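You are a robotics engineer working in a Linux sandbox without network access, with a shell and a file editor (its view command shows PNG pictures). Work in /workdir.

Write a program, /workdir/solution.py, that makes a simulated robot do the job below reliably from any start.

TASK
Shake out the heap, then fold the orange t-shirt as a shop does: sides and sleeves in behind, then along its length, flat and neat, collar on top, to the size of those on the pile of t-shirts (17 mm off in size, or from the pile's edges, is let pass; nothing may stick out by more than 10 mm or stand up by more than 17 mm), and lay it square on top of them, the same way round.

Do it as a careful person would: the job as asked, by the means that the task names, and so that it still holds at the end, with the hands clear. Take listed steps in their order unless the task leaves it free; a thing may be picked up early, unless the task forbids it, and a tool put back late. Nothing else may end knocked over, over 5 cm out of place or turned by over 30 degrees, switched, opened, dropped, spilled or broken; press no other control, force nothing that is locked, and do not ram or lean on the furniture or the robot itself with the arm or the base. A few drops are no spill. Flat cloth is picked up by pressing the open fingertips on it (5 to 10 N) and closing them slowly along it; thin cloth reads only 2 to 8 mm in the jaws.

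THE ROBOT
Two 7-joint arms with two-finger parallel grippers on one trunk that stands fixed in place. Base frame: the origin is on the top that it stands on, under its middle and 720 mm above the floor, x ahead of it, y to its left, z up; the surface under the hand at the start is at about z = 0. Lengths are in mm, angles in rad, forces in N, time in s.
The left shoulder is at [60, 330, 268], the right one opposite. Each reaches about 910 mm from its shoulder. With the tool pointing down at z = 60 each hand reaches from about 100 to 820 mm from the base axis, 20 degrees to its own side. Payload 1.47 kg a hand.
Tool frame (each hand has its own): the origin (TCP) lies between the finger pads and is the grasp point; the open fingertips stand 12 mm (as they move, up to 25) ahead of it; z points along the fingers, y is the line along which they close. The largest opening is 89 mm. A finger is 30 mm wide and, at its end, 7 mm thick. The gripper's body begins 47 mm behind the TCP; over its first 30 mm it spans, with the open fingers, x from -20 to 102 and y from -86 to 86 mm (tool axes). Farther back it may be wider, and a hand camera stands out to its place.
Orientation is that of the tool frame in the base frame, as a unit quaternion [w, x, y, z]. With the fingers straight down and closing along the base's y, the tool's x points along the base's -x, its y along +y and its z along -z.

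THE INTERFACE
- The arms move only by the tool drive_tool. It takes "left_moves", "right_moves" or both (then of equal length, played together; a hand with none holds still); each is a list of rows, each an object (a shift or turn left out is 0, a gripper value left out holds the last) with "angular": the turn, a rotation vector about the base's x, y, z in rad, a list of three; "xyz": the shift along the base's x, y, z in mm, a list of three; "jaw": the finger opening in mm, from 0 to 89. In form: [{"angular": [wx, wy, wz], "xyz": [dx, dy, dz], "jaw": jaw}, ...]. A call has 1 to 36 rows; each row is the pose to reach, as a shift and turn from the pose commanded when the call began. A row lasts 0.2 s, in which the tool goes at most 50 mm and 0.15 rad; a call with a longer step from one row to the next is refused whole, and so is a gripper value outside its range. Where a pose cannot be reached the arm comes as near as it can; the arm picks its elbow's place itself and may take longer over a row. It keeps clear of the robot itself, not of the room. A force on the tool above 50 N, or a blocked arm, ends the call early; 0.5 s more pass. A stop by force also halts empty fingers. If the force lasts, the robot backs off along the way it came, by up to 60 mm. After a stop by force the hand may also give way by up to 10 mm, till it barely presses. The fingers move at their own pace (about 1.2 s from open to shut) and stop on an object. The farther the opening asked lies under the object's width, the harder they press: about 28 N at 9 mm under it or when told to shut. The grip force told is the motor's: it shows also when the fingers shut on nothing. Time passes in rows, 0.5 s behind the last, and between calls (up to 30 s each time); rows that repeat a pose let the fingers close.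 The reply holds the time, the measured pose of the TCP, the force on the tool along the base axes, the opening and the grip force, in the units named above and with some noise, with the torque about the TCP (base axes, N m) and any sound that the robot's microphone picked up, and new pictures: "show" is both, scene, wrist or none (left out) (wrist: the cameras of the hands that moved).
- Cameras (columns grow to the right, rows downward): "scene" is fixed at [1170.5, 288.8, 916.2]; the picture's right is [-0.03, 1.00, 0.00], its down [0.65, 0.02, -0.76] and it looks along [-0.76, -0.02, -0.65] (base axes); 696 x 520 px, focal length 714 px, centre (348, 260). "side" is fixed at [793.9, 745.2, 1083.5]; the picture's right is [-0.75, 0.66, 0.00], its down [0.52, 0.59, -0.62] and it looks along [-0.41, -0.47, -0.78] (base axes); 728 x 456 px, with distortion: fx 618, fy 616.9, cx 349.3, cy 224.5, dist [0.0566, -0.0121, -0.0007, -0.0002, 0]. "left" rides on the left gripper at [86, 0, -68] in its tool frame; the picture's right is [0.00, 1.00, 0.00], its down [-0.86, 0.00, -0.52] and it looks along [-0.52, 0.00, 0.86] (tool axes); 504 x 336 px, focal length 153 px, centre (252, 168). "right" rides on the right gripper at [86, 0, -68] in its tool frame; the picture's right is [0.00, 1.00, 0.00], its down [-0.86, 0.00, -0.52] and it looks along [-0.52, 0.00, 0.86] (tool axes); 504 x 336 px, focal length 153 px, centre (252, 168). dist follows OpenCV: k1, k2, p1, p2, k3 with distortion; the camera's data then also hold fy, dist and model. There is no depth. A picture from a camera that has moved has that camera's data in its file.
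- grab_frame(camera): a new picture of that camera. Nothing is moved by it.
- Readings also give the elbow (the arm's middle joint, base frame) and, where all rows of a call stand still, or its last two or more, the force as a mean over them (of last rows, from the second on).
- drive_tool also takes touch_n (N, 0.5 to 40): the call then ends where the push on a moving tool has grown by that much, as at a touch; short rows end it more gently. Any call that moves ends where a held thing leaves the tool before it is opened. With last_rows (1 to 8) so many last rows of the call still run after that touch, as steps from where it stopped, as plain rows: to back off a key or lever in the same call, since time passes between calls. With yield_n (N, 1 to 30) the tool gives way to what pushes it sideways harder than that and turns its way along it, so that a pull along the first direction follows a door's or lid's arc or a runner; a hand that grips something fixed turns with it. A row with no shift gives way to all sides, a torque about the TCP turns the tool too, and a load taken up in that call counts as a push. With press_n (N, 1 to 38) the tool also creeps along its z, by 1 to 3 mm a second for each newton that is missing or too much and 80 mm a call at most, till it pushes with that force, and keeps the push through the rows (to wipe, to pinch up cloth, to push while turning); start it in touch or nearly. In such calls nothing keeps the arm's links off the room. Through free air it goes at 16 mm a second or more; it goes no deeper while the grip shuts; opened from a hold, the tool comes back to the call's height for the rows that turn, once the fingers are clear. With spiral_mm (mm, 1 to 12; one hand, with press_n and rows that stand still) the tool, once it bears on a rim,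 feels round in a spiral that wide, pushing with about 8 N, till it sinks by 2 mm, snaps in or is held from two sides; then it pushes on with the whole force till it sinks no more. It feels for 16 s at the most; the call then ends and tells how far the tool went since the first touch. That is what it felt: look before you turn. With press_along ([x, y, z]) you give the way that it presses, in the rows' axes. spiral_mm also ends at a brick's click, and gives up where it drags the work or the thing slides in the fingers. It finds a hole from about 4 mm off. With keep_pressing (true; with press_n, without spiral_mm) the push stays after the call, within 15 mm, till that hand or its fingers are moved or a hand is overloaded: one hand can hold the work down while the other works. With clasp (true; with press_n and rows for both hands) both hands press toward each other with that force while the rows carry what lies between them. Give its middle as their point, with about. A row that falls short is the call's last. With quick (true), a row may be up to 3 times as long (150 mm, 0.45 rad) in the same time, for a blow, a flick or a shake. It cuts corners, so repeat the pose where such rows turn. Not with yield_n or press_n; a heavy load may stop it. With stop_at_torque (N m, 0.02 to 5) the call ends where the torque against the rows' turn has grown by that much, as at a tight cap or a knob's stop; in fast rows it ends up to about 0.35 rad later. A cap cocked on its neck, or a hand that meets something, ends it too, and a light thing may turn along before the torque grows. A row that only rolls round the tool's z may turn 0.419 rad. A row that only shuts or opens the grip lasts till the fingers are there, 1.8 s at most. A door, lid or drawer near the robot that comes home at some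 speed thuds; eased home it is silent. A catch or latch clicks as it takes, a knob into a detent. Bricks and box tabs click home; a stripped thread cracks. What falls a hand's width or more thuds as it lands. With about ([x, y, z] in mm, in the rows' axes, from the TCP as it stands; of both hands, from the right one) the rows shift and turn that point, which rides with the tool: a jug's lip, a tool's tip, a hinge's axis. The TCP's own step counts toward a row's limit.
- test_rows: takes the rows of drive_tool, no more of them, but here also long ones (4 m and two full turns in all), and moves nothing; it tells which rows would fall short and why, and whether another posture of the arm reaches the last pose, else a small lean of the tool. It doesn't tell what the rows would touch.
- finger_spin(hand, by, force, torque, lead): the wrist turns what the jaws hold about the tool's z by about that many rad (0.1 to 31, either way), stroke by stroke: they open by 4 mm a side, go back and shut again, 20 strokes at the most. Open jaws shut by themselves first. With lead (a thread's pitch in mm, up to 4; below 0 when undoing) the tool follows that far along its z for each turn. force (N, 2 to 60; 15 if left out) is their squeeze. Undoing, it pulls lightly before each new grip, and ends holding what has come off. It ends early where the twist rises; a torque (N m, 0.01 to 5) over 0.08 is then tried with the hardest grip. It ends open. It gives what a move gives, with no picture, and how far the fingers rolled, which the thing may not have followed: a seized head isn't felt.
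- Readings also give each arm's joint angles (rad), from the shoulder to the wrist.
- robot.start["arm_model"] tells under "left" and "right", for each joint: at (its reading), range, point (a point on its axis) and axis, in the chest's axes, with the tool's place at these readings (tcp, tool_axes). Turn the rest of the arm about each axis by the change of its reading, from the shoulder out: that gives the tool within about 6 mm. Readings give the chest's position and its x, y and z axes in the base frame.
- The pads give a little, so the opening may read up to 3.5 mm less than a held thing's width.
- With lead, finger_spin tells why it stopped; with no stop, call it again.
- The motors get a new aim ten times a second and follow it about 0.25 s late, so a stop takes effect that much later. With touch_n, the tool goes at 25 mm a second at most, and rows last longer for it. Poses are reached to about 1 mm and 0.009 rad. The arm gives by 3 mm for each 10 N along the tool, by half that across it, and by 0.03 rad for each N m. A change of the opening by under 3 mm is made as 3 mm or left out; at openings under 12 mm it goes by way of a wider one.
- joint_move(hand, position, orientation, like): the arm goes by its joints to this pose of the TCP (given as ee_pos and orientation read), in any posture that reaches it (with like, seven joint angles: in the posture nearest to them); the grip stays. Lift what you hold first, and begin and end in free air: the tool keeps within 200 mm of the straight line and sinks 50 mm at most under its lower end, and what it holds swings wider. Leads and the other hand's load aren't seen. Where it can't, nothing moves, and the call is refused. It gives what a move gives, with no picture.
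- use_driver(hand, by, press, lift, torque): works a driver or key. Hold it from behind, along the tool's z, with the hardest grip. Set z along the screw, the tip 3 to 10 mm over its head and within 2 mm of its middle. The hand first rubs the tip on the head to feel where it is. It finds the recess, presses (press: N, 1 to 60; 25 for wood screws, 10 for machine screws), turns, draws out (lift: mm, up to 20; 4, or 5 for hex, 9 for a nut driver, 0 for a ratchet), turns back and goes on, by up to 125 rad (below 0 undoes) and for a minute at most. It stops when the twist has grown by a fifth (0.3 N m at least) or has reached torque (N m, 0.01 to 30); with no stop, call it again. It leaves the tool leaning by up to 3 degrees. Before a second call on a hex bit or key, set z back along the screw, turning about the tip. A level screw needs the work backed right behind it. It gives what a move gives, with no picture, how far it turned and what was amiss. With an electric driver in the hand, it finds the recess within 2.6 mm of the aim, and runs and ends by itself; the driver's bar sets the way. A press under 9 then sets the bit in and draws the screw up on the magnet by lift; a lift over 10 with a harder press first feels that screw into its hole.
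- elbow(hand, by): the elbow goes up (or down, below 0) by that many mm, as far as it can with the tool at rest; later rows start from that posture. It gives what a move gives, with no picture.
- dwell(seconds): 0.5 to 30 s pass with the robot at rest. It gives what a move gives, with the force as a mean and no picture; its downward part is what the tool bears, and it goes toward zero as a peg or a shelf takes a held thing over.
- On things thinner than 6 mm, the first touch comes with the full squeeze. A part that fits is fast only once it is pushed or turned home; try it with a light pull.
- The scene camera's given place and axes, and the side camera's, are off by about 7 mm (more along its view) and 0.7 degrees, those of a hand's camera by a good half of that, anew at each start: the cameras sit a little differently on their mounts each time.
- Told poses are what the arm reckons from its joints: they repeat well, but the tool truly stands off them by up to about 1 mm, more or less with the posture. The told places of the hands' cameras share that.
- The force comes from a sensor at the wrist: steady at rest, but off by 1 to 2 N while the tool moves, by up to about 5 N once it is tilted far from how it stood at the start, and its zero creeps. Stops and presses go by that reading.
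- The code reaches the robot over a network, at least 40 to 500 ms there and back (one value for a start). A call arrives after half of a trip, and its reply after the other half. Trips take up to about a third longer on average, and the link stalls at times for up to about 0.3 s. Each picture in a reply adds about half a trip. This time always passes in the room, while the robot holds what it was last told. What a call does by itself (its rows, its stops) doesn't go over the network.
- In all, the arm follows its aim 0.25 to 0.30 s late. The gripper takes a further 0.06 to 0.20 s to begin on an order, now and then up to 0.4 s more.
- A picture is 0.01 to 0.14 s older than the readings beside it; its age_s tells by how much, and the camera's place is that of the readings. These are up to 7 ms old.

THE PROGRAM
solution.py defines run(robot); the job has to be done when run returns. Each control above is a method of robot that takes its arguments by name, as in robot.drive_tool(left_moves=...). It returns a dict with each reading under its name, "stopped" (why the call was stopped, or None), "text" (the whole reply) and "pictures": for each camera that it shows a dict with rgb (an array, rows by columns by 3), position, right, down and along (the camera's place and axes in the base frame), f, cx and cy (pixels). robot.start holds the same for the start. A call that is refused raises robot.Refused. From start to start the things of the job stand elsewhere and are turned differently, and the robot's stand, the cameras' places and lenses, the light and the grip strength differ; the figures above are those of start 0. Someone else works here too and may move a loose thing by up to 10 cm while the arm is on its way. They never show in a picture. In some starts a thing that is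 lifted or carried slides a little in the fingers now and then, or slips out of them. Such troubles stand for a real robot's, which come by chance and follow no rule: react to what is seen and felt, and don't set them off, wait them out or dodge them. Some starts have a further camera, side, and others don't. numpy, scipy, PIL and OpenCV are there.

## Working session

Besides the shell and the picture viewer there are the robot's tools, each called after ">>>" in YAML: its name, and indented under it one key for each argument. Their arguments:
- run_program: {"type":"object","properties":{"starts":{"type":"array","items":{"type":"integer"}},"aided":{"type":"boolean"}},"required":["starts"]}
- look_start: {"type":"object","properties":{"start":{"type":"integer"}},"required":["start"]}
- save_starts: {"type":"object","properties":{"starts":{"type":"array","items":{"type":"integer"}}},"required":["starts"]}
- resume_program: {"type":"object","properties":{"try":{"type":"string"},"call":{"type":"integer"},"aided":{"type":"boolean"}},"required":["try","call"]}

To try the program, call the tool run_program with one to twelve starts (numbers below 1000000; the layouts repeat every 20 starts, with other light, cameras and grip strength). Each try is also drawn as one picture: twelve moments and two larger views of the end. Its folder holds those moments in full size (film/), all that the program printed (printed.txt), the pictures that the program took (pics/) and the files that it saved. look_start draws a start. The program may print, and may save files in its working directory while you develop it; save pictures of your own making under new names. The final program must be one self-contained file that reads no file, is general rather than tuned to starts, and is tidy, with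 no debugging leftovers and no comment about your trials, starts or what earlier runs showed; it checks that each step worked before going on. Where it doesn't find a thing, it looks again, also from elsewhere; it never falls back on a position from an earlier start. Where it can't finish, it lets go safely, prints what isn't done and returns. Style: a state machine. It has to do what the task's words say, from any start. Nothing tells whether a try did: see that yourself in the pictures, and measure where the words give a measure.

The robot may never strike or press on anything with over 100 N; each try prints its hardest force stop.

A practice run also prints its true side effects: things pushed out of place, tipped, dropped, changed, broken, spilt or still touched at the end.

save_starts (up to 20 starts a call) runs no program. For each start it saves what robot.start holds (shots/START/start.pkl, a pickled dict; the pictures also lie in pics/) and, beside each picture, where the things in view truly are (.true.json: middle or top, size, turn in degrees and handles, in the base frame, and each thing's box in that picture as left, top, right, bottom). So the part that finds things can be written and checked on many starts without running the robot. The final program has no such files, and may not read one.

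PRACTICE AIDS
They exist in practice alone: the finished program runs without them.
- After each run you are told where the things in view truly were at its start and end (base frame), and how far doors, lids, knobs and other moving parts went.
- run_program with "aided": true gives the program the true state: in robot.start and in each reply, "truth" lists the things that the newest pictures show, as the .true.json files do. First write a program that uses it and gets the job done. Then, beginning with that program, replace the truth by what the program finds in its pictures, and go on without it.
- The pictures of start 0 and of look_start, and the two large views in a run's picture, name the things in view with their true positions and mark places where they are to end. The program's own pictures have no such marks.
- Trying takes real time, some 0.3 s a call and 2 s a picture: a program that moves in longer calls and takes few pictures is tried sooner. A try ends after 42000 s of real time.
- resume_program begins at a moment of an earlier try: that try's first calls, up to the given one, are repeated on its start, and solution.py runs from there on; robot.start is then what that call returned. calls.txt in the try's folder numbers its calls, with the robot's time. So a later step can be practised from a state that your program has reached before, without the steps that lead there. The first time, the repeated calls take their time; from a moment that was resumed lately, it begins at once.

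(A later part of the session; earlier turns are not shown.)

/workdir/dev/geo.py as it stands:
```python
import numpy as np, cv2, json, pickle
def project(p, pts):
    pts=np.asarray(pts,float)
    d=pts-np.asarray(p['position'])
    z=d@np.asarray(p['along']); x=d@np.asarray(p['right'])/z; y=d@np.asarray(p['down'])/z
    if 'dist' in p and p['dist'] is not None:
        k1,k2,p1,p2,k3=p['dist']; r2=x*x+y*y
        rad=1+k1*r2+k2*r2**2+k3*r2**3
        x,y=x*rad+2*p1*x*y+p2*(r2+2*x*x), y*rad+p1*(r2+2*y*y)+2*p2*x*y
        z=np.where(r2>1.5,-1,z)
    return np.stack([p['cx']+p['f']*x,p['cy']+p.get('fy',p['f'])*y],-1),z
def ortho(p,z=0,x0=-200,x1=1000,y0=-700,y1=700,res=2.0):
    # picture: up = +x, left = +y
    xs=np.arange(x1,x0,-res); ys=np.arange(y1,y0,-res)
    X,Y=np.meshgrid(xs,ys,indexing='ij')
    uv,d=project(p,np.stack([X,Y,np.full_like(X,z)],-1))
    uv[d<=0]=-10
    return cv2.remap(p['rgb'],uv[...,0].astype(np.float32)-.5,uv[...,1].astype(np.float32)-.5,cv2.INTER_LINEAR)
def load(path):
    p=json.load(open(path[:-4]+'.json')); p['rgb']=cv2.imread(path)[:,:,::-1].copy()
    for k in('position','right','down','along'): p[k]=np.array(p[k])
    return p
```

>>> run_program:
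  starts: [22,27,42,47,28,31,30,35,36,29,21,39]
  aided: true

```text
start 22: the program ran to its end; ended at 422 s after 185 calls; force stops 0; side effects: none; picture: runs/010_start22/film.png
truly, at the start (base frame, mm): orange t-shirt middle [658.0, 271.0, 32.0], its own corners (two of the hem, then the upper outer ends) [[683.0, 196.0, 1.0], [657.0, 264.0, 1.0], [741.0, 345.0, 1.0], [598.0, 199.0, 1.0]], the middle of its top edge [659.0, 358.0, 5.0], 21% lying open; folded yellow t-shirt middle [664.0, 15.0, 31.0], turned 2.0 degrees; apple middle [193.0, 554.0, 79.0], turned 58.0 degrees; folded grey t-shirt middle [670.0, 26.0, 10.0], turned -1.0 degrees; apple middle [189.0, 653.0, 78.0], turned -37.0 degrees
truly, at the end (base frame, mm): orange t-shirt middle [354.0, -254.0, 8.0], its own corners (two of the hem, then the upper outer ends) [[227.0, -347.0, 22.0], [420.0, -354.0, 6.0], [352.0, -286.0, 8.0], [148.0, -272.0, 10.0]], the middle of its top edge [386.0, -367.0, 2.0], 43% lying open; folded yellow t-shirt middle [664.0, 15.0, 31.0], turned 2.0 degrees; folded grey t-shirt middle [670.0, 26.0, 10.0], turned -1.0 degrees
spread: lay stopped stopped in row 32 (left hand): the arm was blocked (upper arm on something outside); the commanded pose is now the measured one
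fold_sides: a hand met something on its way down
stack: the fingers did not catch the cloth
stack: the fingers did not catch the cloth
stack: the fingers did not catch the cloth
stack: the fingers did not catch the cloth

start 27: the program ran to its end; ended at 267 s after 94 calls; force stops 0; side effects: pressed on apple rack with the arm or base; picture: runs/010_start27/film.png
truly, at the start (base frame, mm): orange t-shirt middle [668.0, 273.0, 32.0], its own corners (two of the hem, then the upper outer ends) [[681.0, 195.0, 1.0], [666.0, 266.0, 1.0], [761.0, 333.0, 1.0], [598.0, 210.0, 1.0]], the middle of its top edge [682.0, 359.0, 5.0], 21% lying open; folded yellow t-shirt middle [612.0, 12.0, 31.0], turned 20.0 degrees; folded grey t-shirt middle [614.0, 25.0, 10.0], turned 18.0 degrees; apple middle [193.0, 554.0, 79.0], turned 58.0 degrees; apple middle [189.0, 653.0, 78.0], turned -37.0 degrees; apple middle [97.0, 554.0, 76.0], turned -161.0 degrees; apple middle [98.0, 652.0, 78.0], turned 14.0 degrees
truly, at the end (base frame, mm): orange t-shirt middle [337.0, -65.0, 5.0], its own corners (two of the hem, then the upper outer ends) [[184.0, 148.0, 18.0], [493.0, 156.0, 10.0], [490.0, -172.0, 1.0], [132.0, -180.0, 9.0]], the middle of its top edge [346.0, -266.0, 11.0], 91% lying open
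spread: lay stopped stopped in row 3 (left hand): the arm was blocked (arm near the other arm); the commanded pose is now the measured one
inspect: the left arm did not arrive (stopped (left hand): the arm was blocked (upper arm on something outside); the commanded pose is now the measured one)
inspect: the left arm did not arrive (stopped (left hand): the arm was blocked (upper arm on something outside); the commanded pose is now the measured one)
inspect: the left arm did not arrive (stopped (left hand): the arm was blocked (upper arm on something outside); the commanded pose is now the measured one)
inspect: the left arm did not arrive (stopped (left hand): the arm was blocked (upper arm on something outside); the commanded pose is now the measured one)
inspect: the left arm did not arrive (stopped (left hand): the arm was blocked (upper arm on something outside); the commanded pose is now the measured one)

start 42: the program ran to its end; ended at 443 s after 178 calls; force stops 0; side effects: none; picture: runs/010_start42/film.png
truly, at the start (base frame, mm): orange t-shirt middle [658.0, 271.0, 32.0], its own corners (two of the hem, then the upper outer ends) [[683.0, 196.0, 1.0], [657.0, 264.0, 1.0], [741.0, 345.0, 1.0], [598.0, 199.0, 1.0]], the middle of its top edge [659.0, 358.0, 5.0], 21% lying open; apple middle [193.0, 554.0, 79.0], turned 58.0 degrees; folded yellow t-shirt middle [664.0, 15.0, 31.0], turned 2.0 degrees; folded grey t-shirt middle [670.0, 26.0, 10.0], turned -1.0 degrees; apple middle [189.0, 653.0, 78.0], turned -37.0 degrees; apple middle [97.0, 554.0, 76.0], turned -161.0 degrees
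truly, at the end (base frame, mm): orange t-shirt middle [399.0, -197.0, 9.0], its own corners (two of the hem, then the upper outer ends) [[338.0, -297.0, 7.0], [517.0, -287.0, 18.0], [606.0, -205.0, 15.0], [406.0, -219.0, 8.0]], the middle of its top edge [371.0, -311.0, 2.0], 43% lying open; folded yellow t-shirt middle [664.0, 15.0, 31.0], turned 2.0 degrees; folded grey t-shirt middle [670.0, 26.0, 10.0], turned -1.0 degrees
spread: lay stopped stopped in row 3 (left hand): the arm was blocked (upper arm on something outside); the commanded pose is now the measured one
fold_sides: the hands have no room to take the shirt there
stack: the fingers did not catch the cloth
stack: the fingers did not catch the cloth
stack: the fingers did not catch the cloth
stack: the fingertips find nothing to press on

start 47: the program ran to its end; ended at 548 s after 229 calls; force stops 0; side effects: none; picture: runs/010_start47/film.png
truly, at the start (base frame, mm): orange t-shirt middle [668.0, 273.0, 32.0], its own corners (two of the hem, then the upper outer ends) [[681.0, 195.0, 1.0], [666.0, 266.0, 1.0], [761.0, 333.0, 1.0], [598.0, 210.0, 1.0]], the middle of its top edge [682.0, 359.0, 5.0], 21% lying open; folded yellow t-shirt middle [612.0, 12.0, 31.0], turned 20.0 degrees; folded grey t-shirt middle [614.0, 25.0, 10.0], turned 18.0 degrees; apple middle [193.0, 554.0, 79.0], turned 58.0 degrees; apple middle [97.0, 554.0, 76.0], turned -161.0 degrees
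truly, at the end (base frame, mm): orange t-shirt middle [327.0, -23.0, 16.0], its own corners (two of the hem, then the upper outer ends) [[345.0, -92.0, 42.0], [338.0, 35.0, 25.0], [338.0, -142.0, 9.0], [395.0, 2.0, 7.0]], the middle of its top edge [319.0, -103.0, 3.0], 29% lying open; folded yellow t-shirt middle [612.0, 12.0, 31.0], turned 20.0 degrees; folded grey t-shirt middle [614.0, 25.0, 10.0], turned 18.0 degrees
spread: the shirt slipped from the fingers
fold_sides: the fingers did not catch the cloth
fold_sides: the fingers did not catch the cloth
stack: the fingertips find nothing to press on
stack: the fingertips find nothing to press on
stack: the fingertips find nothing to press on

start 28: the program ran to its end; ended at 306 s after 122 calls; force stops 0; side effects: none; picture: runs/010_start28/film.png
truly, at the start (base frame, mm): orange t-shirt middle [519.0, 0.0, 32.0], its own corners (two of the hem, then the upper outer ends) [[472.0, -64.0, 1.0], [512.0, -3.0, 1.0], [627.0, -25.0, 1.0], [425.0, 7.0, 1.0]], the middle of its top edge [590.0, 50.0, 5.0], 21% lying open; folded yellow t-shirt middle [276.0, -172.0, 31.0], turned -12.0 degrees; folded grey t-shirt middle [287.0, -167.0, 10.0], turned -15.0 degrees; apple middle [387.0, 538.0, 79.0], turned 13.0 degrees; apple middle [319.0, 606.0, 76.0], turned 154.0 degrees; apple middle [454.0, 611.0, 78.0], turned -82.0 degrees
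truly, at the end (base frame, mm): orange t-shirt middle [255.0, 102.0, 8.0], its own corners (two of the hem, then the upper outer ends) [[490.0, 182.0, 19.0], [460.0, 58.0, 6.0], [174.0, 148.0, 7.0], [174.0, 217.0, 1.0]], the middle of its top edge [55.0, 100.0, 2.0], 55% lying open
fold_sides: the hands have no room to take the shirt there
fold_length: the hands have no room to take the shirt there
fold_length: the hands have no room to take the shirt there
fold_length: the hands have no room to take the shirt there
fold_length: the hands have no room to take the shirt there
fold_length: the hands have no room to take the shirt there

start 31: the program ran to its end; ended at 453 s after 220 calls; force stops 1, the hardest at 59 N; side effects: none; picture: runs/010_start31/film.png
truly, at the start (base frame, mm): orange t-shirt middle [450.0, 73.0, 32.0], its own corners (two of the hem, then the upper outer ends) [[392.0, 19.0, 1.0], [443.0, 71.0, 1.0], [551.0, 27.0, 1.0], [359.0, 98.0, 1.0]], the middle of its top edge [530.0, 108.0, 5.0], 21% lying open; folded yellow t-shirt middle [269.0, -192.0, 31.0], turned -74.0 degrees; folded grey t-shirt middle [277.0, -194.0, 10.0], turned -76.0 degrees; apple middle [387.0, 538.0, 79.0], turned 13.0 degrees; apple middle [319.0, 606.0, 76.0], turned 154.0 degrees; apple middle [454.0, 611.0, 78.0], turned -82.0 degrees
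truly, at the end (base frame, mm): orange t-shirt middle [288.0, 48.0, 11.0], its own corners (two of the hem, then the upper outer ends) [[205.0, 77.0, 11.0], [190.0, -49.0, 19.0], [225.0, -61.0, 4.0], [255.0, 61.0, 28.0]], the middle of its top edge [177.0, 124.0, 2.0], 35% lying open
fold_sides: the fingers did not catch the cloth
fold_length: the fingertips find nothing to press on

start 30: the program ran to its end; ended at 408 s after 167 calls; force stops 0; side effects: none; picture: runs/010_start30/film.png
truly, at the start (base frame, mm): orange t-shirt middle [516.0, 28.0, 32.0], its own corners (two of the hem, then the upper outer ends) [[466.0, -34.0, 1.0], [508.0, 26.0, 1.0], [622.0, -1.0, 1.0], [421.0, 39.0, 1.0]], the middle of its top edge [588.0, 75.0, 5.0], 21% lying open; folded yellow t-shirt middle [287.0, -195.0, 31.0], turned -47.0 degrees; folded grey t-shirt middle [302.0, -196.0, 10.0], turned -50.0 degrees; apple middle [387.0, 538.0, 79.0], turned 13.0 degrees; apple middle [454.0, 611.0, 78.0], turned -82.0 degrees
truly, at the end (base frame, mm): orange t-shirt middle [253.0, 41.0, 12.0], its own corners (two of the hem, then the upper outer ends) [[184.0, 97.0, 18.0], [154.0, -54.0, 19.0], [208.0, -90.0, 8.0], [231.0, 69.0, 19.0]], the middle of its top edge [138.0, 89.0, 2.0], 36% lying open; folded yellow t-shirt middle [291.0, -196.0, 31.0], turned -53.0 degrees; folded grey t-shirt middle [302.0, -196.0, 10.0], turned -50.0 degrees
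fold_sides: the hands have no room to take the shirt there
stack: the hands have no room to take the shirt there
stack: the hands have no room to take the shirt there
stack: the hands have no room to take the shirt there
stack: the hands have no room to take the shirt there
stack: the hands have no room to take the shirt there

start 35: the program ran to its end; ended at 314 s after 99 calls; force stops 0; side effects: wash tee is still touched; picture: runs/010_start35/film.png
truly, at the start (base frame, mm): orange t-shirt middle [445.0, 65.0, 32.0], its own corners (two of the hem, then the upper outer ends) [[399.0, 1.0, 1.0], [438.0, 62.0, 1.0], [553.0, 42.0, 1.0], [351.0, 71.0, 1.0]], the middle of its top edge [515.0, 117.0, 5.0], 21% lying open; folded yellow t-shirt middle [302.0, -214.0, 31.0], turned -45.0 degrees; folded grey t-shirt middle [315.0, -213.0, 10.0], turned -47.0 degrees; apple middle [387.0, 538.0, 79.0], turned 13.0 degrees; apple middle [454.0, 611.0, 78.0], turned -82.0 degrees
truly, at the end (base frame, mm): orange t-shirt middle [65.0, 102.0, 25.0], its own corners (two of the hem, then the upper outer ends) [[37.0, 133.0, 66.0], [109.0, -22.0, 43.0], [37.0, -82.0, 13.0], [75.0, 228.0, 9.0]], the middle of its top edge [37.0, 85.0, 2.0], 24% lying open
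spread: the hands have no room to take the shirt there
spread: the hands have no room to take the shirt there
spread: the hands have no room to take the shirt there
spread: the hands have no room to take the shirt there
spread: the hands have no room to take the shirt there
spread: the hands have no room to take the shirt there

start 36: the program ran to its end; ended at 354 s after 160 calls; force stops 0; side effects: none; picture: runs/010_start36/film.png
truly, at the start (base frame, mm): orange t-shirt middle [543.0, 19.0, 32.0], its own corners (two of the hem, then the upper outer ends) [[492.0, -42.0, 1.0], [536.0, 17.0, 1.0], [649.0, -12.0, 1.0], [449.0, 32.0, 1.0]], the middle of its top edge [617.0, 65.0, 5.0], 21% lying open; folded yellow t-shirt middle [265.0, -213.0, 31.0], turned -35.0 degrees; folded grey t-shirt middle [274.0, -203.0, 10.0], turned -38.0 degrees; apple middle [387.0, 538.0, 79.0], turned 13.0 degrees
truly, at the end (base frame, mm): orange t-shirt middle [348.0, -6.0, 9.0], its own corners (two of the hem, then the upper outer ends) [[540.0, -114.0, 13.0], [488.0, -163.0, 14.0], [301.0, 73.0, 15.0], [267.0, 23.0, 23.0]], the middle of its top edge [206.0, 129.0, 2.0], 43% lying open; folded yellow t-shirt middle [263.0, -228.0, 31.0], turned -28.0 degrees; folded grey t-shirt middle [273.0, -206.0, 10.0], turned -37.0 degrees
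fold_length: the hands have no room to take the shirt there
fold_length: the hands have no room to take the shirt there
fold_length: the hands have no room to take the shirt there
fold_length: the hands have no room to take the shirt there
fold_length: the hands have no room to take the shirt there
fold_length: the hands have no room to take the shirt there

start 29: the program ran to its end; ended at 425 s after 205 calls; force stops 0; side effects: none; picture: runs/010_start29/film.png
truly, at the start (base frame, mm): orange t-shirt middle [485.0, 63.0, 32.0], its own corners (two of the hem, then the upper outer ends) [[427.0, 9.0, 1.0], [477.0, 62.0, 1.0], [587.0, 20.0, 1.0], [393.0, 86.0, 1.0]], the middle of its top edge [563.0, 101.0, 5.0], 21% lying open; folded yellow t-shirt middle [270.0, -174.0, 31.0], turned -50.0 degrees; folded grey t-shirt middle [286.0, -178.0, 10.0], turned -53.0 degrees; apple middle [387.0, 538.0, 79.0], turned 13.0 degrees
truly, at the end (base frame, mm): orange t-shirt middle [206.0, 136.0, 10.0], its own corners (two of the hem, then the upper outer ends) [[152.0, 283.0, 17.0], [101.0, 108.0, 4.0], [155.0, 111.0, 16.0], [242.0, 312.0, 1.0]], the middle of its top edge [87.0, 120.0, 2.0], 40% lying open; folded yellow t-shirt middle [270.0, -174.0, 31.0], turned -50.0 degrees; folded grey t-shirt middle [286.0, -178.0, 10.0], turned -53.0 degrees
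fold_sides: the fingertips find nothing to press on
stack: the fingertips find nothing to press on
stack: the fingertips find nothing to press on
stack: the hands have no room to take the shirt there
stack: the hands have no room to take the shirt there
stack: the hands have no room to take the shirt there

start 21: the program ran to its end; ended at 336 s after 134 calls; force stops 0; side effects: none; picture: runs/010_start21/film.png
truly, at the start (base frame, mm): orange t-shirt middle [534.0, 1.0, 32.0], its own corners (two of the hem, then the upper outer ends) [[481.0, -58.0, 1.0], [526.0, -1.0, 1.0], [638.0, -34.0, 1.0], [440.0, 16.0, 1.0]], the middle of its top edge [609.0, 44.0, 5.0], 21% lying open; folded yellow t-shirt middle [268.0, -135.0, 31.0], turned -57.0 degrees; folded grey t-shirt middle [282.0, -138.0, 10.0], turned -59.0 degrees; apple middle [387.0, 538.0, 79.0], turned 13.0 degrees
truly, at the end (base frame, mm): orange t-shirt middle [260.0, 69.0, 10.0], its own corners (two of the hem, then the upper outer ends) [[484.0, 83.0, 17.0], [427.0, -78.0, 1.0], [141.0, -59.0, 12.0], [165.0, 122.0, 5.0]], the middle of its top edge [84.0, 147.0, 2.0], 55% lying open
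fold_sides: the hands have no room to take the shirt there
fold_length: the hands have no room to take the shirt there
fold_length: the hands have no room to take the shirt there
fold_length: the hands have no room to take the shirt there
fold_length: the hands have no room to take the shirt there
fold_length: the hands have no room to take the shirt there

start 39: the program ran to its end; ended at 89 s after 37 calls; force stops 0; side effects: wash tee is still touched; picture: runs/010_start39/film.png
truly, at the start (base frame, mm): orange t-shirt middle [581.0, -48.0, 32.0], its own corners (two of the hem, then the upper outer ends) [[517.0, -95.0, 1.0], [573.0, -49.0, 1.0], [676.0, -103.0, 1.0], [492.0, -14.0, 1.0]], the middle of its top edge [663.0, -21.0, 5.0], 21% lying open; folded yellow t-shirt middle [318.0, -224.0, 31.0], turned -51.0 degrees; folded grey t-shirt middle [334.0, -228.0, 10.0], turned -53.0 degrees; apple middle [457.0, 468.0, 79.0], turned 13.0 degrees
truly, at the end (base frame, mm): orange t-shirt middle [76.0, 6.0, 16.0], its own corners (two of the hem, then the upper outer ends) [[114.0, 207.0, 2.0], [281.0, -33.0, 2.0], [134.0, -218.0, 8.0], [-66.0, 152.0, 8.0]], the middle of its top edge [113.0, 11.0, 8.0], 52% lying open; folded yellow t-shirt middle [318.0, -224.0, 31.0], turned -51.0 degrees; folded grey t-shirt middle [334.0, -228.0, 10.0], turned -53.0 degrees; blue dairy cloth middle [-211.0, 369.0, 19.0], its own corners [[-276.0, 318.0, 1.0], [-210.0, 286.0, 1.0], [-144.0, 416.0, 3.0], [-265.0, 465.0, 1.0]], 27% lying open
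inspect: no hand gets above the spot to look at
inspect: no hand gets above the spot to look at
inspect: no hand gets above the spot to look at
inspect: no hand gets above the spot to look at
inspect: no hand gets above the spot to look at
inspect: no hand gets above the spot to look at
```

```bash
cd /workdir; cat dev/says.py; cat dev/strip.py; python3 dev/says.py 'runs/010_start2[2781]' | cut -c1-260
```

```text
import sys,json,glob
for pat in sys.argv[1:]:
  for d in sorted(glob.glob(pat)):
    print('==',d)
    for l in open(d+'/log.jsonl'):
        e=json.loads(l)
        if e['call']=='say': print(' ',e['n'],e['text'].replace(', ',',').replace('.0,',',').replace('.0]',']')[:260])
        elif e['r'].get('stopped') or 'refused' in e['r']: print(' ',e['n'],'  !',(e['r'].get('stopped') or e['r']['refused'])[:110])
"""strip.py out.png size res first run... : overhead view at each LOOK"""
import sys,glob,json,os; sys.path.insert(0,'/workdir/dev')
import numpy as np,cv2
from geo import project
def picfiles(d):
    """call number -> picture files"""
    files=sorted(glob.glob(d+'/pics/*.png')); groups={}
    for f in files: groups.setdefault(os.path.basename(f)[:3],[]).append(f)
    E=[json.loads(l) for l in open(d+'/log.jsonl')]; calls=[e for e in E if e['call']!='say' and e['r'].get('pics')]
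    return E,{e['n']:g for e,g in zip(calls,groups.values())}
def load(f):
    p=json.load(open(f[:-4]+'.json')); p['rgb']=cv2.imread(f); return p
def top(p,c,size,res,z=3,ang=0):
    t=(np.arange(int(size/res))+.5)*res-size/2; A,B=np.meshgrid(-t,-t,indexing='ij'); ca,sa=np.cos(ang),np.sin(ang)
    uv,zz=project(p,np.stack([c[0]+A*ca-B*sa,c[1]+A*sa+B*ca,np.full(A.shape,z)],-1)); uv=(uv-.5).astype('f')
    return cv2.remap(p['rgb'],uv,None,cv2.INTER_CUBIC)
def looks(d):
    E,F=picfiles(d); out=[]; state=''
    for e in E:
        if e['call']=='say' and e['text'].startswith('STATE'): state=e['text'].split()[1]
        if e['call']=='say' and e['text'].startswith('LOOK'):
            z=np.load(f"{d}/patch{e['n']:03d}.npz"); out.append((e['n'],state,F[e['n']-1][0],z['outline'],float(z['z'])))
    return out
if __name__=='__main__':
    out,size,res,sel=sys.argv[1],float(sys.argv[2]),float(sys.argv[3]),eval('np.s_['+sys.argv[4]+']'); rows=[]
    for d in sys.argv[5:]:
        row=[]
        for n,state,f,o,z in looks(d)[sel]:
            c=(o.min(0)+o.max(0))/2; im=top(load(f),c,size,res,z)
            if os.environ.get('OUT'): cv2.polylines(im,[np.round(((c-o)[:,::-1]+size/2)/res).astype('i4')],True,(255,255,0),1)
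            cv2.putText(im,f"{d.split('start')[-1]}:{n} {state}",(2,12),0,.45,(255,255,255),1); row.append(im)
        if row: rows.append(row)
    if os.environ.get('COLS'):
        k=int(os.environ['COLS']); a=sum(rows,[]); rows=[a[i:i+k] for i in range(0,len(a),k)]
    w=max(map(len,rows)); cv2.imwrite(out,np.vstack([np.hstack(r+[r[0]*0]*(w-len(r))) for r in rows]))
== runs/010_start21
  0 STATE survey t 0.0 real 0
  20 square_up {'origin': [265.3,-133.8],'angle': 34.1,'size': [214.4,178.6],'top': 0.0}
  20 square_up {'origin': [265.2,-133.8],'angle': 34.2,'size': [214.4,178.6],'top': 0.0}
  20 STATE inspect t 38.2 real 122
  23 LOOK area 30998 print 0
  23 STATE shake_out t 42.2 real 134
  23 PLAN 30/15 lr  from [[440,13],[634,-28]] to [[185,34],[475,-227]] lean/pitch [[0,-0,0,-0],[0,-0,0,-0]]
  32   ! stopped in row 13 (right hand): the force on the tool changed by as much as was asked; the commanded pose now 
  36 STATE inspect t 85.5 real 1861
  41 LOOK area 85885 print 0
  41 fit_body {'origin': [467.7,87.5],'angle': -134.4,'width': 345.3,'reach': 250.5,'waviness': 22.3}
  41 STATE spread t 92.1 real 1890
  41 PLACE [504.  37.] 162
  41 PLAN 14/46 lr  from [[343,159],[548,-33]] to [[525,178],[438,-89]] lean/pitch [[0,0,0.45,-0],[0,-0,-0.45,0]]
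  49   ! stopped in row 7 (right hand): the force on the tool changed by as much as was asked; the commanded pose now l
  54 TRUE lay arc [[27,166,1],[20,-163,11],[298,218,11],[342,-85,11],[422,7,2]] top 49.0 open 0.86
  59 TRUE lay arcquick [[27,166,1],[18,-162,12],[279,184,21],[345,-98,13],[422,7,2]] top 49.0 open 0.85
  60 skip drag -48
  62 TRUE lay wiggle [[26,165,1],[19,-163,12],[296,208,12],[332,-87,16],[416,6,2]] top 49.0 open 0.81
  67 TRUE lay brush [[28,165,1],[19,-163,13],[298,186,16],[329,-139,15],[422,11,2]] top 49.0 open 0.88
  72 TRUE lay drop [[26,165,1],[18,-164,13],[301,198,18],[357,-129,15],[420,3,2]] top 49.0 open 0.87
  77 TRUE lay quick [[27,164,1],[17,-163,13],[298,214,13],[360,-123,16],[419,2,8]] top 49.0 open 0.87
  78 skip C -24
  80 TRUE lay base [[26,165,1],[19,-163,13],[308,200,14],[353,-120,18],[418,8,2]] top 49.0 open 0.86
  81 STATE inspect t 222.6 real 4607
  86 LOOK area 134687 print 0
  87 TRUE laid [[15,157,2],[-15,-157,3],[296,195,14],[334,-126,18],[402,0,2]] top 48.0 open 0.86
  87 STATE fold_sides t 231.9 real 4652
  88 UNROLL 1 2
  88 PLAN 16/1 l  from [[119,11]] to [[120,14]] lean/pitch [[0,-0,0,-0]]
  100 LOOK area 122528 print 0
  101 TRUE unrolled [[17,157,2],[18,-155,2],[304,198,12],[360,-72,18],[409,65,2]] top 49.0 open 0.79
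  101 SIDE 1 pinch 2 3 release 2 over 30 [[30,162],[302,212]]
  101 PLAN -12/4 lr l:pile -6@3.2 r:pile -12@3.0 from [[420,-81],[142,-61]] to [[446,5],[205,151]] lean/pitch [[-0.4,-0.25,0.46,-0],[0.15,0.11,-0.43,-0]]
  101 SETBACK fold_sides the hands have no room to take the shirt there
  101 STATE fold_sides t 262.5 real 5101
  102 UNROLL -1 0
  102 PLAN 30/0 l  from [[147,229]] to [[136,145]] lean/pitch [[0,0,0,0]]
  113 LOOK area 108088 print 0
  114 TRUE unrolled [[22,148,2],[-5,-168,5],[313,148,13],[323,-55,38],[405,-12,2]] top 48.0 open 0.7
  114 SIDE -1 pinch 0 1 release 0 over 0 [[30,-166],[248,-116]]
  114 PLAN 4/1 rl  from [[460,192],[238,180]] to [[447,97],[222,61]] lean/pitch [[0,-0.01,-0.45,0],[0,0,-0.42,0.14]]
  123 JAWS [2.3,3.3]
  133 LOOK area 84132 print 0
  134 TRUE side done [[27,130,1],[-8,-37,17],[313,148,12],[313,-34,5],[397,-48,2]] top 47.0 open 0.55
  134 STATE fold_sides t 334.0 real 6662
  134 STATE fold_length t 334.0 real 6662
  134 fit_body {'origin': [470,24.9],'angle': 169.3,'width': 205.9,'reach': 414.3,'waviness': 8.7}
  134 HALF pinch 1 release 0 drag 0.0
  134 PLAN -44/4 lr l:post -44@6.0 arms -41@0.0 from [[432,-57],[477,107]] to [[78,10],[110,176]] lean/pitch [[0.07,-0.01,-0.54,0.05],[-0.08,-0.33,0.15,-0.22]]
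  134 SETBACK fold_length the hands have no room to take the shirt there
  134 STATE fold_length t 334.0 real 6666
  134 fit_body {'origin': [470,24.9],'angle': 169.3,'width': 205.9,'reach': 414.3,'waviness': 8.7}
  134 HALF pinch 1 release 0 drag 0.0
  134 PLAN -44/4 lr l:post -44@6.0 arms -41@0.0 from [[432,-57],[477,107]] to [[78,10],[110,176]] lean/pitch [[0.07,-0.01,-0.54,0.05],[-0.08,-0.33,0.15,-0.22]]
  134 SETBACK fold_length the hands have no room to take the shirt there
  134 STATE fold_length t 334.0 real 6670
  134 fit_body {'origin': [470,24.9],'angle': 169.3,'width': 205.9,'reach': 414.3,'waviness': 8.7}
  134 HALF pinch 1 release 0 drag 0.0
  134 PLAN -44/4 lr l:post -44@6.0 arms -41@0.0 from [[432,-57],[477,107]] to [[78,10],[110,176]] lean/pitch [[0.07,-0.01,-0.54,0.05],[-0.08,-0.33,0.15,-0.22]]
  134 SETBACK fold_length the hands have no room to take the shirt there
  134 STATE fold_length t 334.0 real 6674
  134 fit_body {'origin': [470,24.9],'angle': 169.3,'width': 205.9,'reach': 414.3,'waviness': 8.7}
  134 HALF pinch 1 release 0 drag 0.0
  134 PLAN -44/4 lr l:post -44@6.0 arms -41@0.0 from [[432,-57],[477,107]] to [[78,10],[110,176]] lean/pitch [[0.07,-0.01,-0.54,0.05],[-0.08,-0.33,0.15,-0.22]]
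  134 SETBACK fold_length the hands have no room to take the shirt there
  134 STATE fold_length t 334.0 real 6678
  134 fit_body {'origin': [470,24.9],'angle': 169.3,'width': 205.9,'reach': 414.3,'waviness': 8.7}
  134 HALF pinch 1 release 0 drag 0.0
  134 PLAN -44/4 lr l:post -44@6.0 arms -41@0.0 from [[432,-57],[477,107]] to [[78,10],[110,176]] lean/pitch [[0.07,-0.01,-0.54,0.05],[-0.08,-0.33,0.15,-0.22]]
  134 SETBACK fold_length the hands have no room to take the shirt there
== runs/010_start22
  0 STATE survey t 0.0 real 0
  20 square_up {'origin': [662.6,15.9],'angle': 92.9,'size': [215.4,177.8],'top': 0.0}
  20 square_up {'origin': [662.6,15.9],'angle': 92.9,'size': [215.4,177.8],'top': 0.0}
  20 STATE inspect t 33.5 real 124
  24 LOOK area 31581 print 0
  24 STATE shake_out t 39.8 real 150
  24 PLAN 8/-0 lr  from [[728,344],[602,196]] to [[462,109],[657,-229]] lean/pitch [[0,0.23,0,0],[-0,-0,0,0]]
  33   ! stopped in row 14 (right hand): the force on the tool changed by as much as was asked; the commanded pose now 
  37 STATE inspect t 86.7 real 1866
  42 LOOK area 88076 print 0
  42 fit_body {'origin': [359,-184.6],'angle': 25.3,'width': 335.6,'reach': 280.5,'waviness': 14.7}
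  42 STATE spread t 94.8 real 1900
  42 PLACE [385.  70.] 270
  42 PLAN 14/12 lr  from [[321,-52],[456,-286]] to [[520,46],[250,46]] lean/pitch [[0,-0,0.44,0],[0,0,0.45,-0]]
  51   ! stopped in row 7 (left hand): the force on the tool changed by as much as was asked; the commanded pose now li
  58 TRUE lay quick [[23,164,3],[23,-169,4],[316,195,8],[327,-155,9],[432,4,2]] top 33.0 open 0.93
  61 TRUE lay C [[24,163,3],[21,-169,5],[321,172,7],[323,-168,7],[429,4,2]] top 31.0 open 0.92
  64 TRUE lay arc [[24,165,2],[21,-169,5],[318,184,7],[317,-177,8],[430,2,2]] top 28.0 open 0.94
  69 TRUE lay arcquick [[23,165,2],[22,-167,4],[321,176,8],[327,-156,7],[431,4,2]] top 27.0 open 0.94
  70 skip drag -911
  71   ! stopped in row 32 (left hand): the arm was blocked (upper arm on something outside); the commanded pose is now
  71 SETBACK spread lay stopped stopped in row 32 (left hand): the arm was blocked (upper arm on something outside); the commanded pose is now the measured one
  74 STATE inspect t 204.2 real 4140
  79 LOOK area 151466 print 0
  80 TRUE laid [[-1,158,3],[1,-158,2],[324,232,15],[316,-234,10],[415,0,4]] top 24.0 open 0.99
  80 STATE fold_sides t 210.4 real 4167
  81 SIDE 1 pinch 0 1 release 0 over 0 [[30,162],[325,246]]
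  81 PLAN 6/1 lr  from [[513,23],[617,-269]] to [[427,21],[341,-277]] lean/pitch [[0,-0.2,-0.45,0],[0,0,0.45,0]]
  90 JAWS [2.8,1.6]
  100 LOOK area 114100 print 0
  101 TRUE side done [[6,42,21],[1,-157,2],[327,-34,13],[315,-235,10],[413,-4,5]] top 26.0 open 0.77
  101 STATE fold_sides t 244.5 real 4627
  102 SIDE -1 pinch 2 3 release 1 over 30 [[30,-158],[314,-242]]
  102 PLAN 11/1 lr  from [[241,15],[151,-271]] to [[323,17],[423,-266]] lean/pitch [[-0.45,-0,0.45,0],[0.14,0.03,-0.45,0]]
  107   ! stopped in row 4 (right hand): the arm was blocked (arm near the robot's body); the commanded pose is now the 
  107 SETBACK fold_sides a hand met something on its way down
  110 STATE fold_sides t 259.2 real 4674
  110 STATE fold_length t 259.2 real 4674
  110 fit_body {'origin': [344,60.2],'angle': -89.5,'width': 254.2,'reach': 433.3,'waviness': 1.2}
  110 HALF pinch 0 release 0 drag 0.0
  110 PLAN 10/1 rl  from [[442,37],[240,30]] to [[445,-328],[243,-330]] lean/pitch [[0.1,-0,-0.45,-0.04],[0.1,0,-0.45,0.02]]
  120 JAWS [3.2,4]
  125 STATE stack t 290.8 real 5240
  130 LOOK area 61972 print 0
  130 square_up {'origin': [323.6,-263.4],'angle': -88.7,'size': [227,305],'top': 0.0}
  131 TRUE packet [[92,91,5],[84,-102,21],[22,27,8],[7,-178,9],[104,60,3]] top 34.0 open 0.43
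  131 STACK end 0 pinch 0
  131 PLAN -5/2 lr l:room -5@10.0 l:pile 4@9.0 from [[448,-177],[195,-183]] to [[793,-61],[540,-74]] lean/pitch [[-0.25,0,0.37,0.09],[0.25,0,-0.44,0.01]]
  139 SETBACK stack the fingers did not catch the cloth
  140 STATE stack t 324.3 real 5633
  145 LOOK area 61708 print 0
  145 square_up {'origin': [323.4,-263.1],'angle': -89,'size': [227,305.2],'top': 0.0}
  146 TRUE packet [[91,94,6],[83,-100,22],[23,27,8],[7,-176,10],[105,61,2]] top 32.0 open 0.43
  146 STACK end 0 pinch 0
  146 PLAN -6/2 lr l:room -6@10.0 l:pile 4@9.0 from [[449,-177],[195,-182]] to [[793,-61],[540,-74]] lean/pitch [[-0.25,0,0.37,0.09],[0.25,0,-0.44,0.01]]
  154 SETBACK stack the fingers did not catch the cloth
  155 STATE stack t 359.4 real 6454
  160 LOOK area 61823 print 0
  160 square_up {'origin': [321.9,-261.2],'angle': -92.1,'size': [223.8,309.2],'top': 0.0}
  161 TRUE packet [[89,100,6],[89,-94,22],[24,31,8],[18,-173,10],[104,67,2]] top 29.0 open 0.43
  161 STACK end 0 pinch 0
  161 PLAN -7/2 lr l:room -7@10.0 l:pile 4@9.0 from [[453,-184],[196,-175]] to [[795,-59],[538,-72]] lean/pitch [[-0.25,0,0.37,0.06],[0.25,0,-0.44,0]]
  169 SETBACK stack the fingers did not catch the cloth
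  170 STATE stack t 390.0 real 6963
  175 LOOK area 61738 print 0
  175 square_up {'origin': [324.2,-263.3],'angle': -89.4,'size': [226,305.6],'top': 0.0}
  176 TRUE packet [[92,94,6],[83,-100,22],[23,28,8],[8,-176,10],[104,61,2]] top 29.0 open 0.43
  176 STACK end 0 pinch 0
  176 PLAN -6/2 lr l:room -6@10.0 l:pile 4@9.0 from [[450,-179],[196,-182]] to [[793,-61],[540,-73]] lean/pitch [[-0.25,0,0.38,0.09],[0.25,0,-0.44,0.01]]
  184 SETBACK stack the fingers did not catch the cloth
== runs/010_start27
  0 STATE survey t 0.0 real 0
  20 square_up {'origin': [611.7,12],'angle': 111.6,'size': [215,176.2],'top': 0.0}
  20 square_up {'origin': [611.9,11.5],'angle': 111.5,'size': [216,176.4],'top': 0.0}
  20 STATE inspect t 37.4 real 123
  24 LOOK area 32198 print 0
  24 STATE shake_out t 43.6 real 142
  24 PLAN 8/4 lr  from [[752,334],[601,205]] to [[515,112],[133,31]] lean/pitch [[0,0.47,0,0],[-0,0,0,0]]
  33   ! stopped in row 14 (right hand): the force on the tool changed by as much as was asked; the commanded pose now 
  37 STATE inspect t 97.1 real 1890
  42 LOOK area 104848 print 1768
  42 fit_body {'origin': [384.7,-167.5],'angle': 104.3,'width': 327.7,'reach': 302.5,'waviness': 2.0}
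  42 STATE spread t 103.9 real 1920
  42 PLACE [325. 175.] 270
  42 PLAN 7/1 lr  from [[515,-105],[245,-178]] to [[465,151],[185,151]] lean/pitch [[0,-0,0.45,0],[0,-0,0.45,0]]
  51   ! stopped in row 8 (right hand): the force on the tool changed by as much as was asked; the commanded pose now l
  56 TRUE lay C [[20,169,9],[32,-159,4],[318,184,1],[337,-183,1],[436,28,4]] top 28.0 open 0.89
  59 TRUE lay arc [[22,169,10],[32,-160,5],[325,180,1],[352,-194,16],[435,23,3]] top 28.0 open 0.91
  64 TRUE lay arcquick [[22,168,11],[34,-161,6],[333,174,1],[349,-203,21],[436,20,7]] top 29.0 open 0.92
  67 TRUE lay drag [[20,169,10],[32,-160,4],[331,166,1],[353,-201,19],[437,19,5]] top 28.0 open 0.92
  70 TRUE lay wiggle [[21,168,10],[31,-160,4],[323,168,1],[339,-184,5],[436,21,2]] top 34.0 open 0.88
  75 TRUE lay brush [[21,169,10],[32,-160,4],[342,157,1],[350,-200,20],[437,19,5]] top 29.0 open 0.92
  80 TRUE lay drop [[22,170,10],[31,-159,4],[328,174,1],[354,-197,17],[437,20,5]] top 29.0 open 0.91
  84   ! stopped in row 3 (left hand): the arm was blocked (arm near the other arm); the commanded pose is now the meas
  84 SETBACK spread lay stopped stopped in row 3 (left hand): the arm was blocked (arm near the other arm); the commanded pose is now the measured one
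  87 STATE inspect t 253.7 real 4857
  90   ! stopped (left hand): the arm was blocked (upper arm on something outside); the commanded pose is now the measu
  90 SETBACK inspect the left arm did not arrive (stopped (left hand): the arm was blocked (upper arm on something outside); the commanded pose is now the measured one)
  90 STATE inspect t 261.7 real 4880
  91   ! stopped (left hand): the arm was blocked (upper arm on something outside); the commanded pose is now the measu
  91 SETBACK inspect the left arm did not arrive (stopped (left hand): the arm was blocked (upper arm on something outside); the commanded pose is now the measured one)
  91 STATE inspect t 262.9 real 4884
  92   ! stopped (left hand): the arm was blocked (upper arm on something outside); the commanded pose is now the measu
  92 SETBACK inspect the left arm did not arrive (stopped (left hand): the arm was blocked (upper arm on something outside); the commanded pose is now the measured one)
  92 STATE inspect t 264.1 real 4889
  93   ! stopped (left hand): the arm was blocked (upper arm on something outside); the commanded pose is now the measu
  93 SETBACK inspect the left arm did not arrive (stopped (left hand): the arm was blocked (upper arm on something outside); the commanded pose is now the measured one)
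  93 STATE inspect t 265.4 real 4893
  94   ! stopped (left hand): the arm was blocked (upper arm on something outside); the commanded pose is now the measu
  94 SETBACK inspect the left arm did not arrive (stopped (left hand): the arm was blocked (upper arm on something outside); the commanded pose is now the measured one)
== runs/010_start28
  0 STATE survey t 0.0 real 0
  20 square_up {'origin': [274.4,-173],'angle': 79.4,'size': [214.9,175.9],'top': 0.0}
  20 square_up {'origin': [274.4,-173],'angle': 79.5,'size': [214.9,175.9],'top': 0.0}
  20 STATE inspect t 39.0 real 136
  24 LOOK area 31309 print 0
  24 STATE shake_out t 46.0 real 160
  24 PLAN 30/1 lr  from [[426,3],[622,-21]] to [[170,49],[460,-212]] lean/pitch [[0,-0,0,-0],[0,-0,0,-0]]
  32   ! stopped in row 13 (right hand): the force on the tool changed by as much as was asked; the commanded pose now 
  36 STATE inspect t 86.3 real 1652
  41 LOOK area 86600 print 0
  41 fit_body {'origin': [452.7,103.1],'angle': -131.6,'width': 349.3,'reach': 258.5,'waviness': 18.5}
  41 STATE spread t 92.1 real 1678
  41 PLACE [495.  59.] 168
  41 PLAN 12/46 lr  from [[331,173],[538,-14]] to [[501,201],[443,-72]] lean/pitch [[0,-0,0.45,-0],[0,-0.03,0.45,-0]]
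  49   ! stopped in row 7 (right hand): the force on the tool changed by as much as was asked; the commanded pose now l
  52 skip drag -41
  55 TRUE lay wiggle [[22,166,9],[25,-159,1],[318,224,7],[334,-195,12],[428,5,2]] top 33.0 open 0.91
  56 skip brush -22
  60 TRUE lay drop [[22,166,9],[25,-159,1],[350,195,8],[347,-218,9],[428,7,2]] top 49.0 open 0.92
  65 TRUE lay quick [[22,166,9],[24,-159,1],[351,177,5],[323,-126,1],[427,6,5]] top 40.0 open 0.88
  66 skip C -35
  66 skip arc -95
  66 skip arcquick -97
  69 TRUE lay base [[23,166,9],[24,-159,1],[334,208,10],[327,-152,1],[428,7,2]] top 33.0 open 0.93
  70 STATE inspect t 196.7 real 3773
  75 LOOK area 143600 print 0
  76 TRUE laid [[2,157,9],[-2,-157,-3],[327,202,10],[316,-160,1],[420,0,2]] top 33.0 open 0.93
  76 STATE fold_sides t 204.8 real 3813
  77 UNROLL 1 2
  77 PLAN 23/1 l  from [[127,-12]] to [[127,-8]] lean/pitch [[0,-0,0,-0]]
  88 LOOK area 128758 print 0
  89 TRUE unrolled [[25,162,10],[24,-153,2],[324,198,8],[327,-145,1],[427,53,2]] top 32.0 open 0.84
  89 SIDE 1 pinch 0 1 release 1 over 0 [[30,166],[329,210]]
  89 PLAN 30/1 rl  from [[435,-75],[131,-71]] to [[453,17],[172,139]] lean/pitch [[0,-0,0.45,0],[0,-0,0.45,0]]
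  97 JAWS [3.2,2.7]
  108 LOOK area 102262 print 0
  109 TRUE side done [[29,1,6],[25,-155,2],[324,-26,8],[327,-145,1],[429,52,2]] top 35.0 open 0.69
  109 STATE fold_sides t 273.4 real 4823
  110 UNROLL -1 0
  110 PLAN 23/0 l  from [[132,222]] to [[126,138]] lean/pitch [[0,0,0,0]]
  121 LOOK area 82645 print 0
  122 TRUE unrolled [[6,3,6],[-15,-123,19],[297,-67,7],[302,-136,1],[413,-11,2]] top 33.0 open 0.55
  122 SIDE -1 pinch 2 3 release 2 over 30 [[30,-138],[292,-146]]
  122 PLAN -15/4 rl arms -15@1.0 from [[444,178],[185,215]] to [[441,136],[174,60]] lean/pitch [[0.4,-0.49,-0.45,0],[-0.13,0.29,0.44,0.04]]
  122 SETBACK fold_sides the hands have no room to take the shirt there
  122 STATE fold_sides t 303.3 real 5305
  122 STATE fold_length t 303.3 real 5305
  122 fit_body {'origin': [478.5,94.9],'angle': 180.7,'width': 196.6,'reach': 439.3,'waviness': 1.8}
  122 HALF pinch 1 release 1 drag 0.0
  122 PLAN -44/10 rl r:post -44@8.2 l:post -32@5.9 arms -28@5.8 from [[456,12],[473,177]] to [[72,7],[70,172]] lean/pitch [[-0.08,0.35,0.11,0.38],[0.11,0.23,-0.79,0.46]]
  122 SETBACK fold_length the hands have no room to take the shirt there
  122 STATE fold_length t 303.3 real 5312
  122 fit_body {'origin': [478.5,94.9],'angle': 180.7,'width': 196.6,'reach': 439.3,'waviness': 1.8}
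  122 HALF pinch 1 release 1 drag 0.0
  122 PLAN -44/10 rl r:post -44@8.2 l:post -32@5.9 arms -28@5.8 from [[456,12],[473,177]] to [[72,7],[70,172]] lean/pitch [[-0.08,0.35,0.11,0.38],[0.11,0.23,-0.79,0.46]]
  122 SETBACK fold_length the hands have no room to take the shirt there
  122 STATE fold_length t 303.3 real 5318
  122 fit_body {'origin': [478.5,94.9],'angle': 180.7,'width': 196.6,'reach': 439.3,'waviness': 1.8}
  122 HALF pinch 1 release 1 drag 0.0
  122 PLAN -44/10 rl r:post -44@8.2 l:post -32@5.9 arms -28@5.8 from [[456,12],[473,177]] to [[72,7],[70,172]] lean/pitch [[-0.08,0.35,0.11,0.38],[0.11,0.23,-0.79,0.46]]
  122 SETBACK fold_length the hands have no room to take the shirt there
  122 STATE fold_length t 303.3 real 5325
  122 fit_body {'origin': [478.5,94.9],'angle': 180.7,'width': 196.6,'reach': 439.3,'waviness': 1.8}
  122 HALF pinch 1 release 1 drag 0.0
  122 PLAN -44/10 rl r:post -44@8.2 l:post -32@5.9 arms -28@5.8 from [[456,12],[473,177]] to [[72,7],[70,172]] lean/pitch [[-0.08,0.35,0.11,0.38],[0.11,0.23,-0.79,0.46]]
  122 SETBACK fold_length the hands have no room to take the shirt there
  122 STATE fold_length t 303.3 real 5332
  122 fit_body {'origin': [478.5,94.9],'angle': 180.7,'width': 196.6,'reach': 439.3,'waviness': 1.8}
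  122 HALF pinch 1 release 1 drag 0.0
  122 PLAN -44/10 rl r:post -44@8.2 l:post -32@5.9 arms -28@5.8 from [[456,12],[473,177]] to [[72,7],[70,172]] lean/pitch [[-0.08,0.35,0.11,0.38],[0.11,0.23,-0.79,0.46]]
  122 SETBACK fold_length the hands have no room to take the shirt there
```

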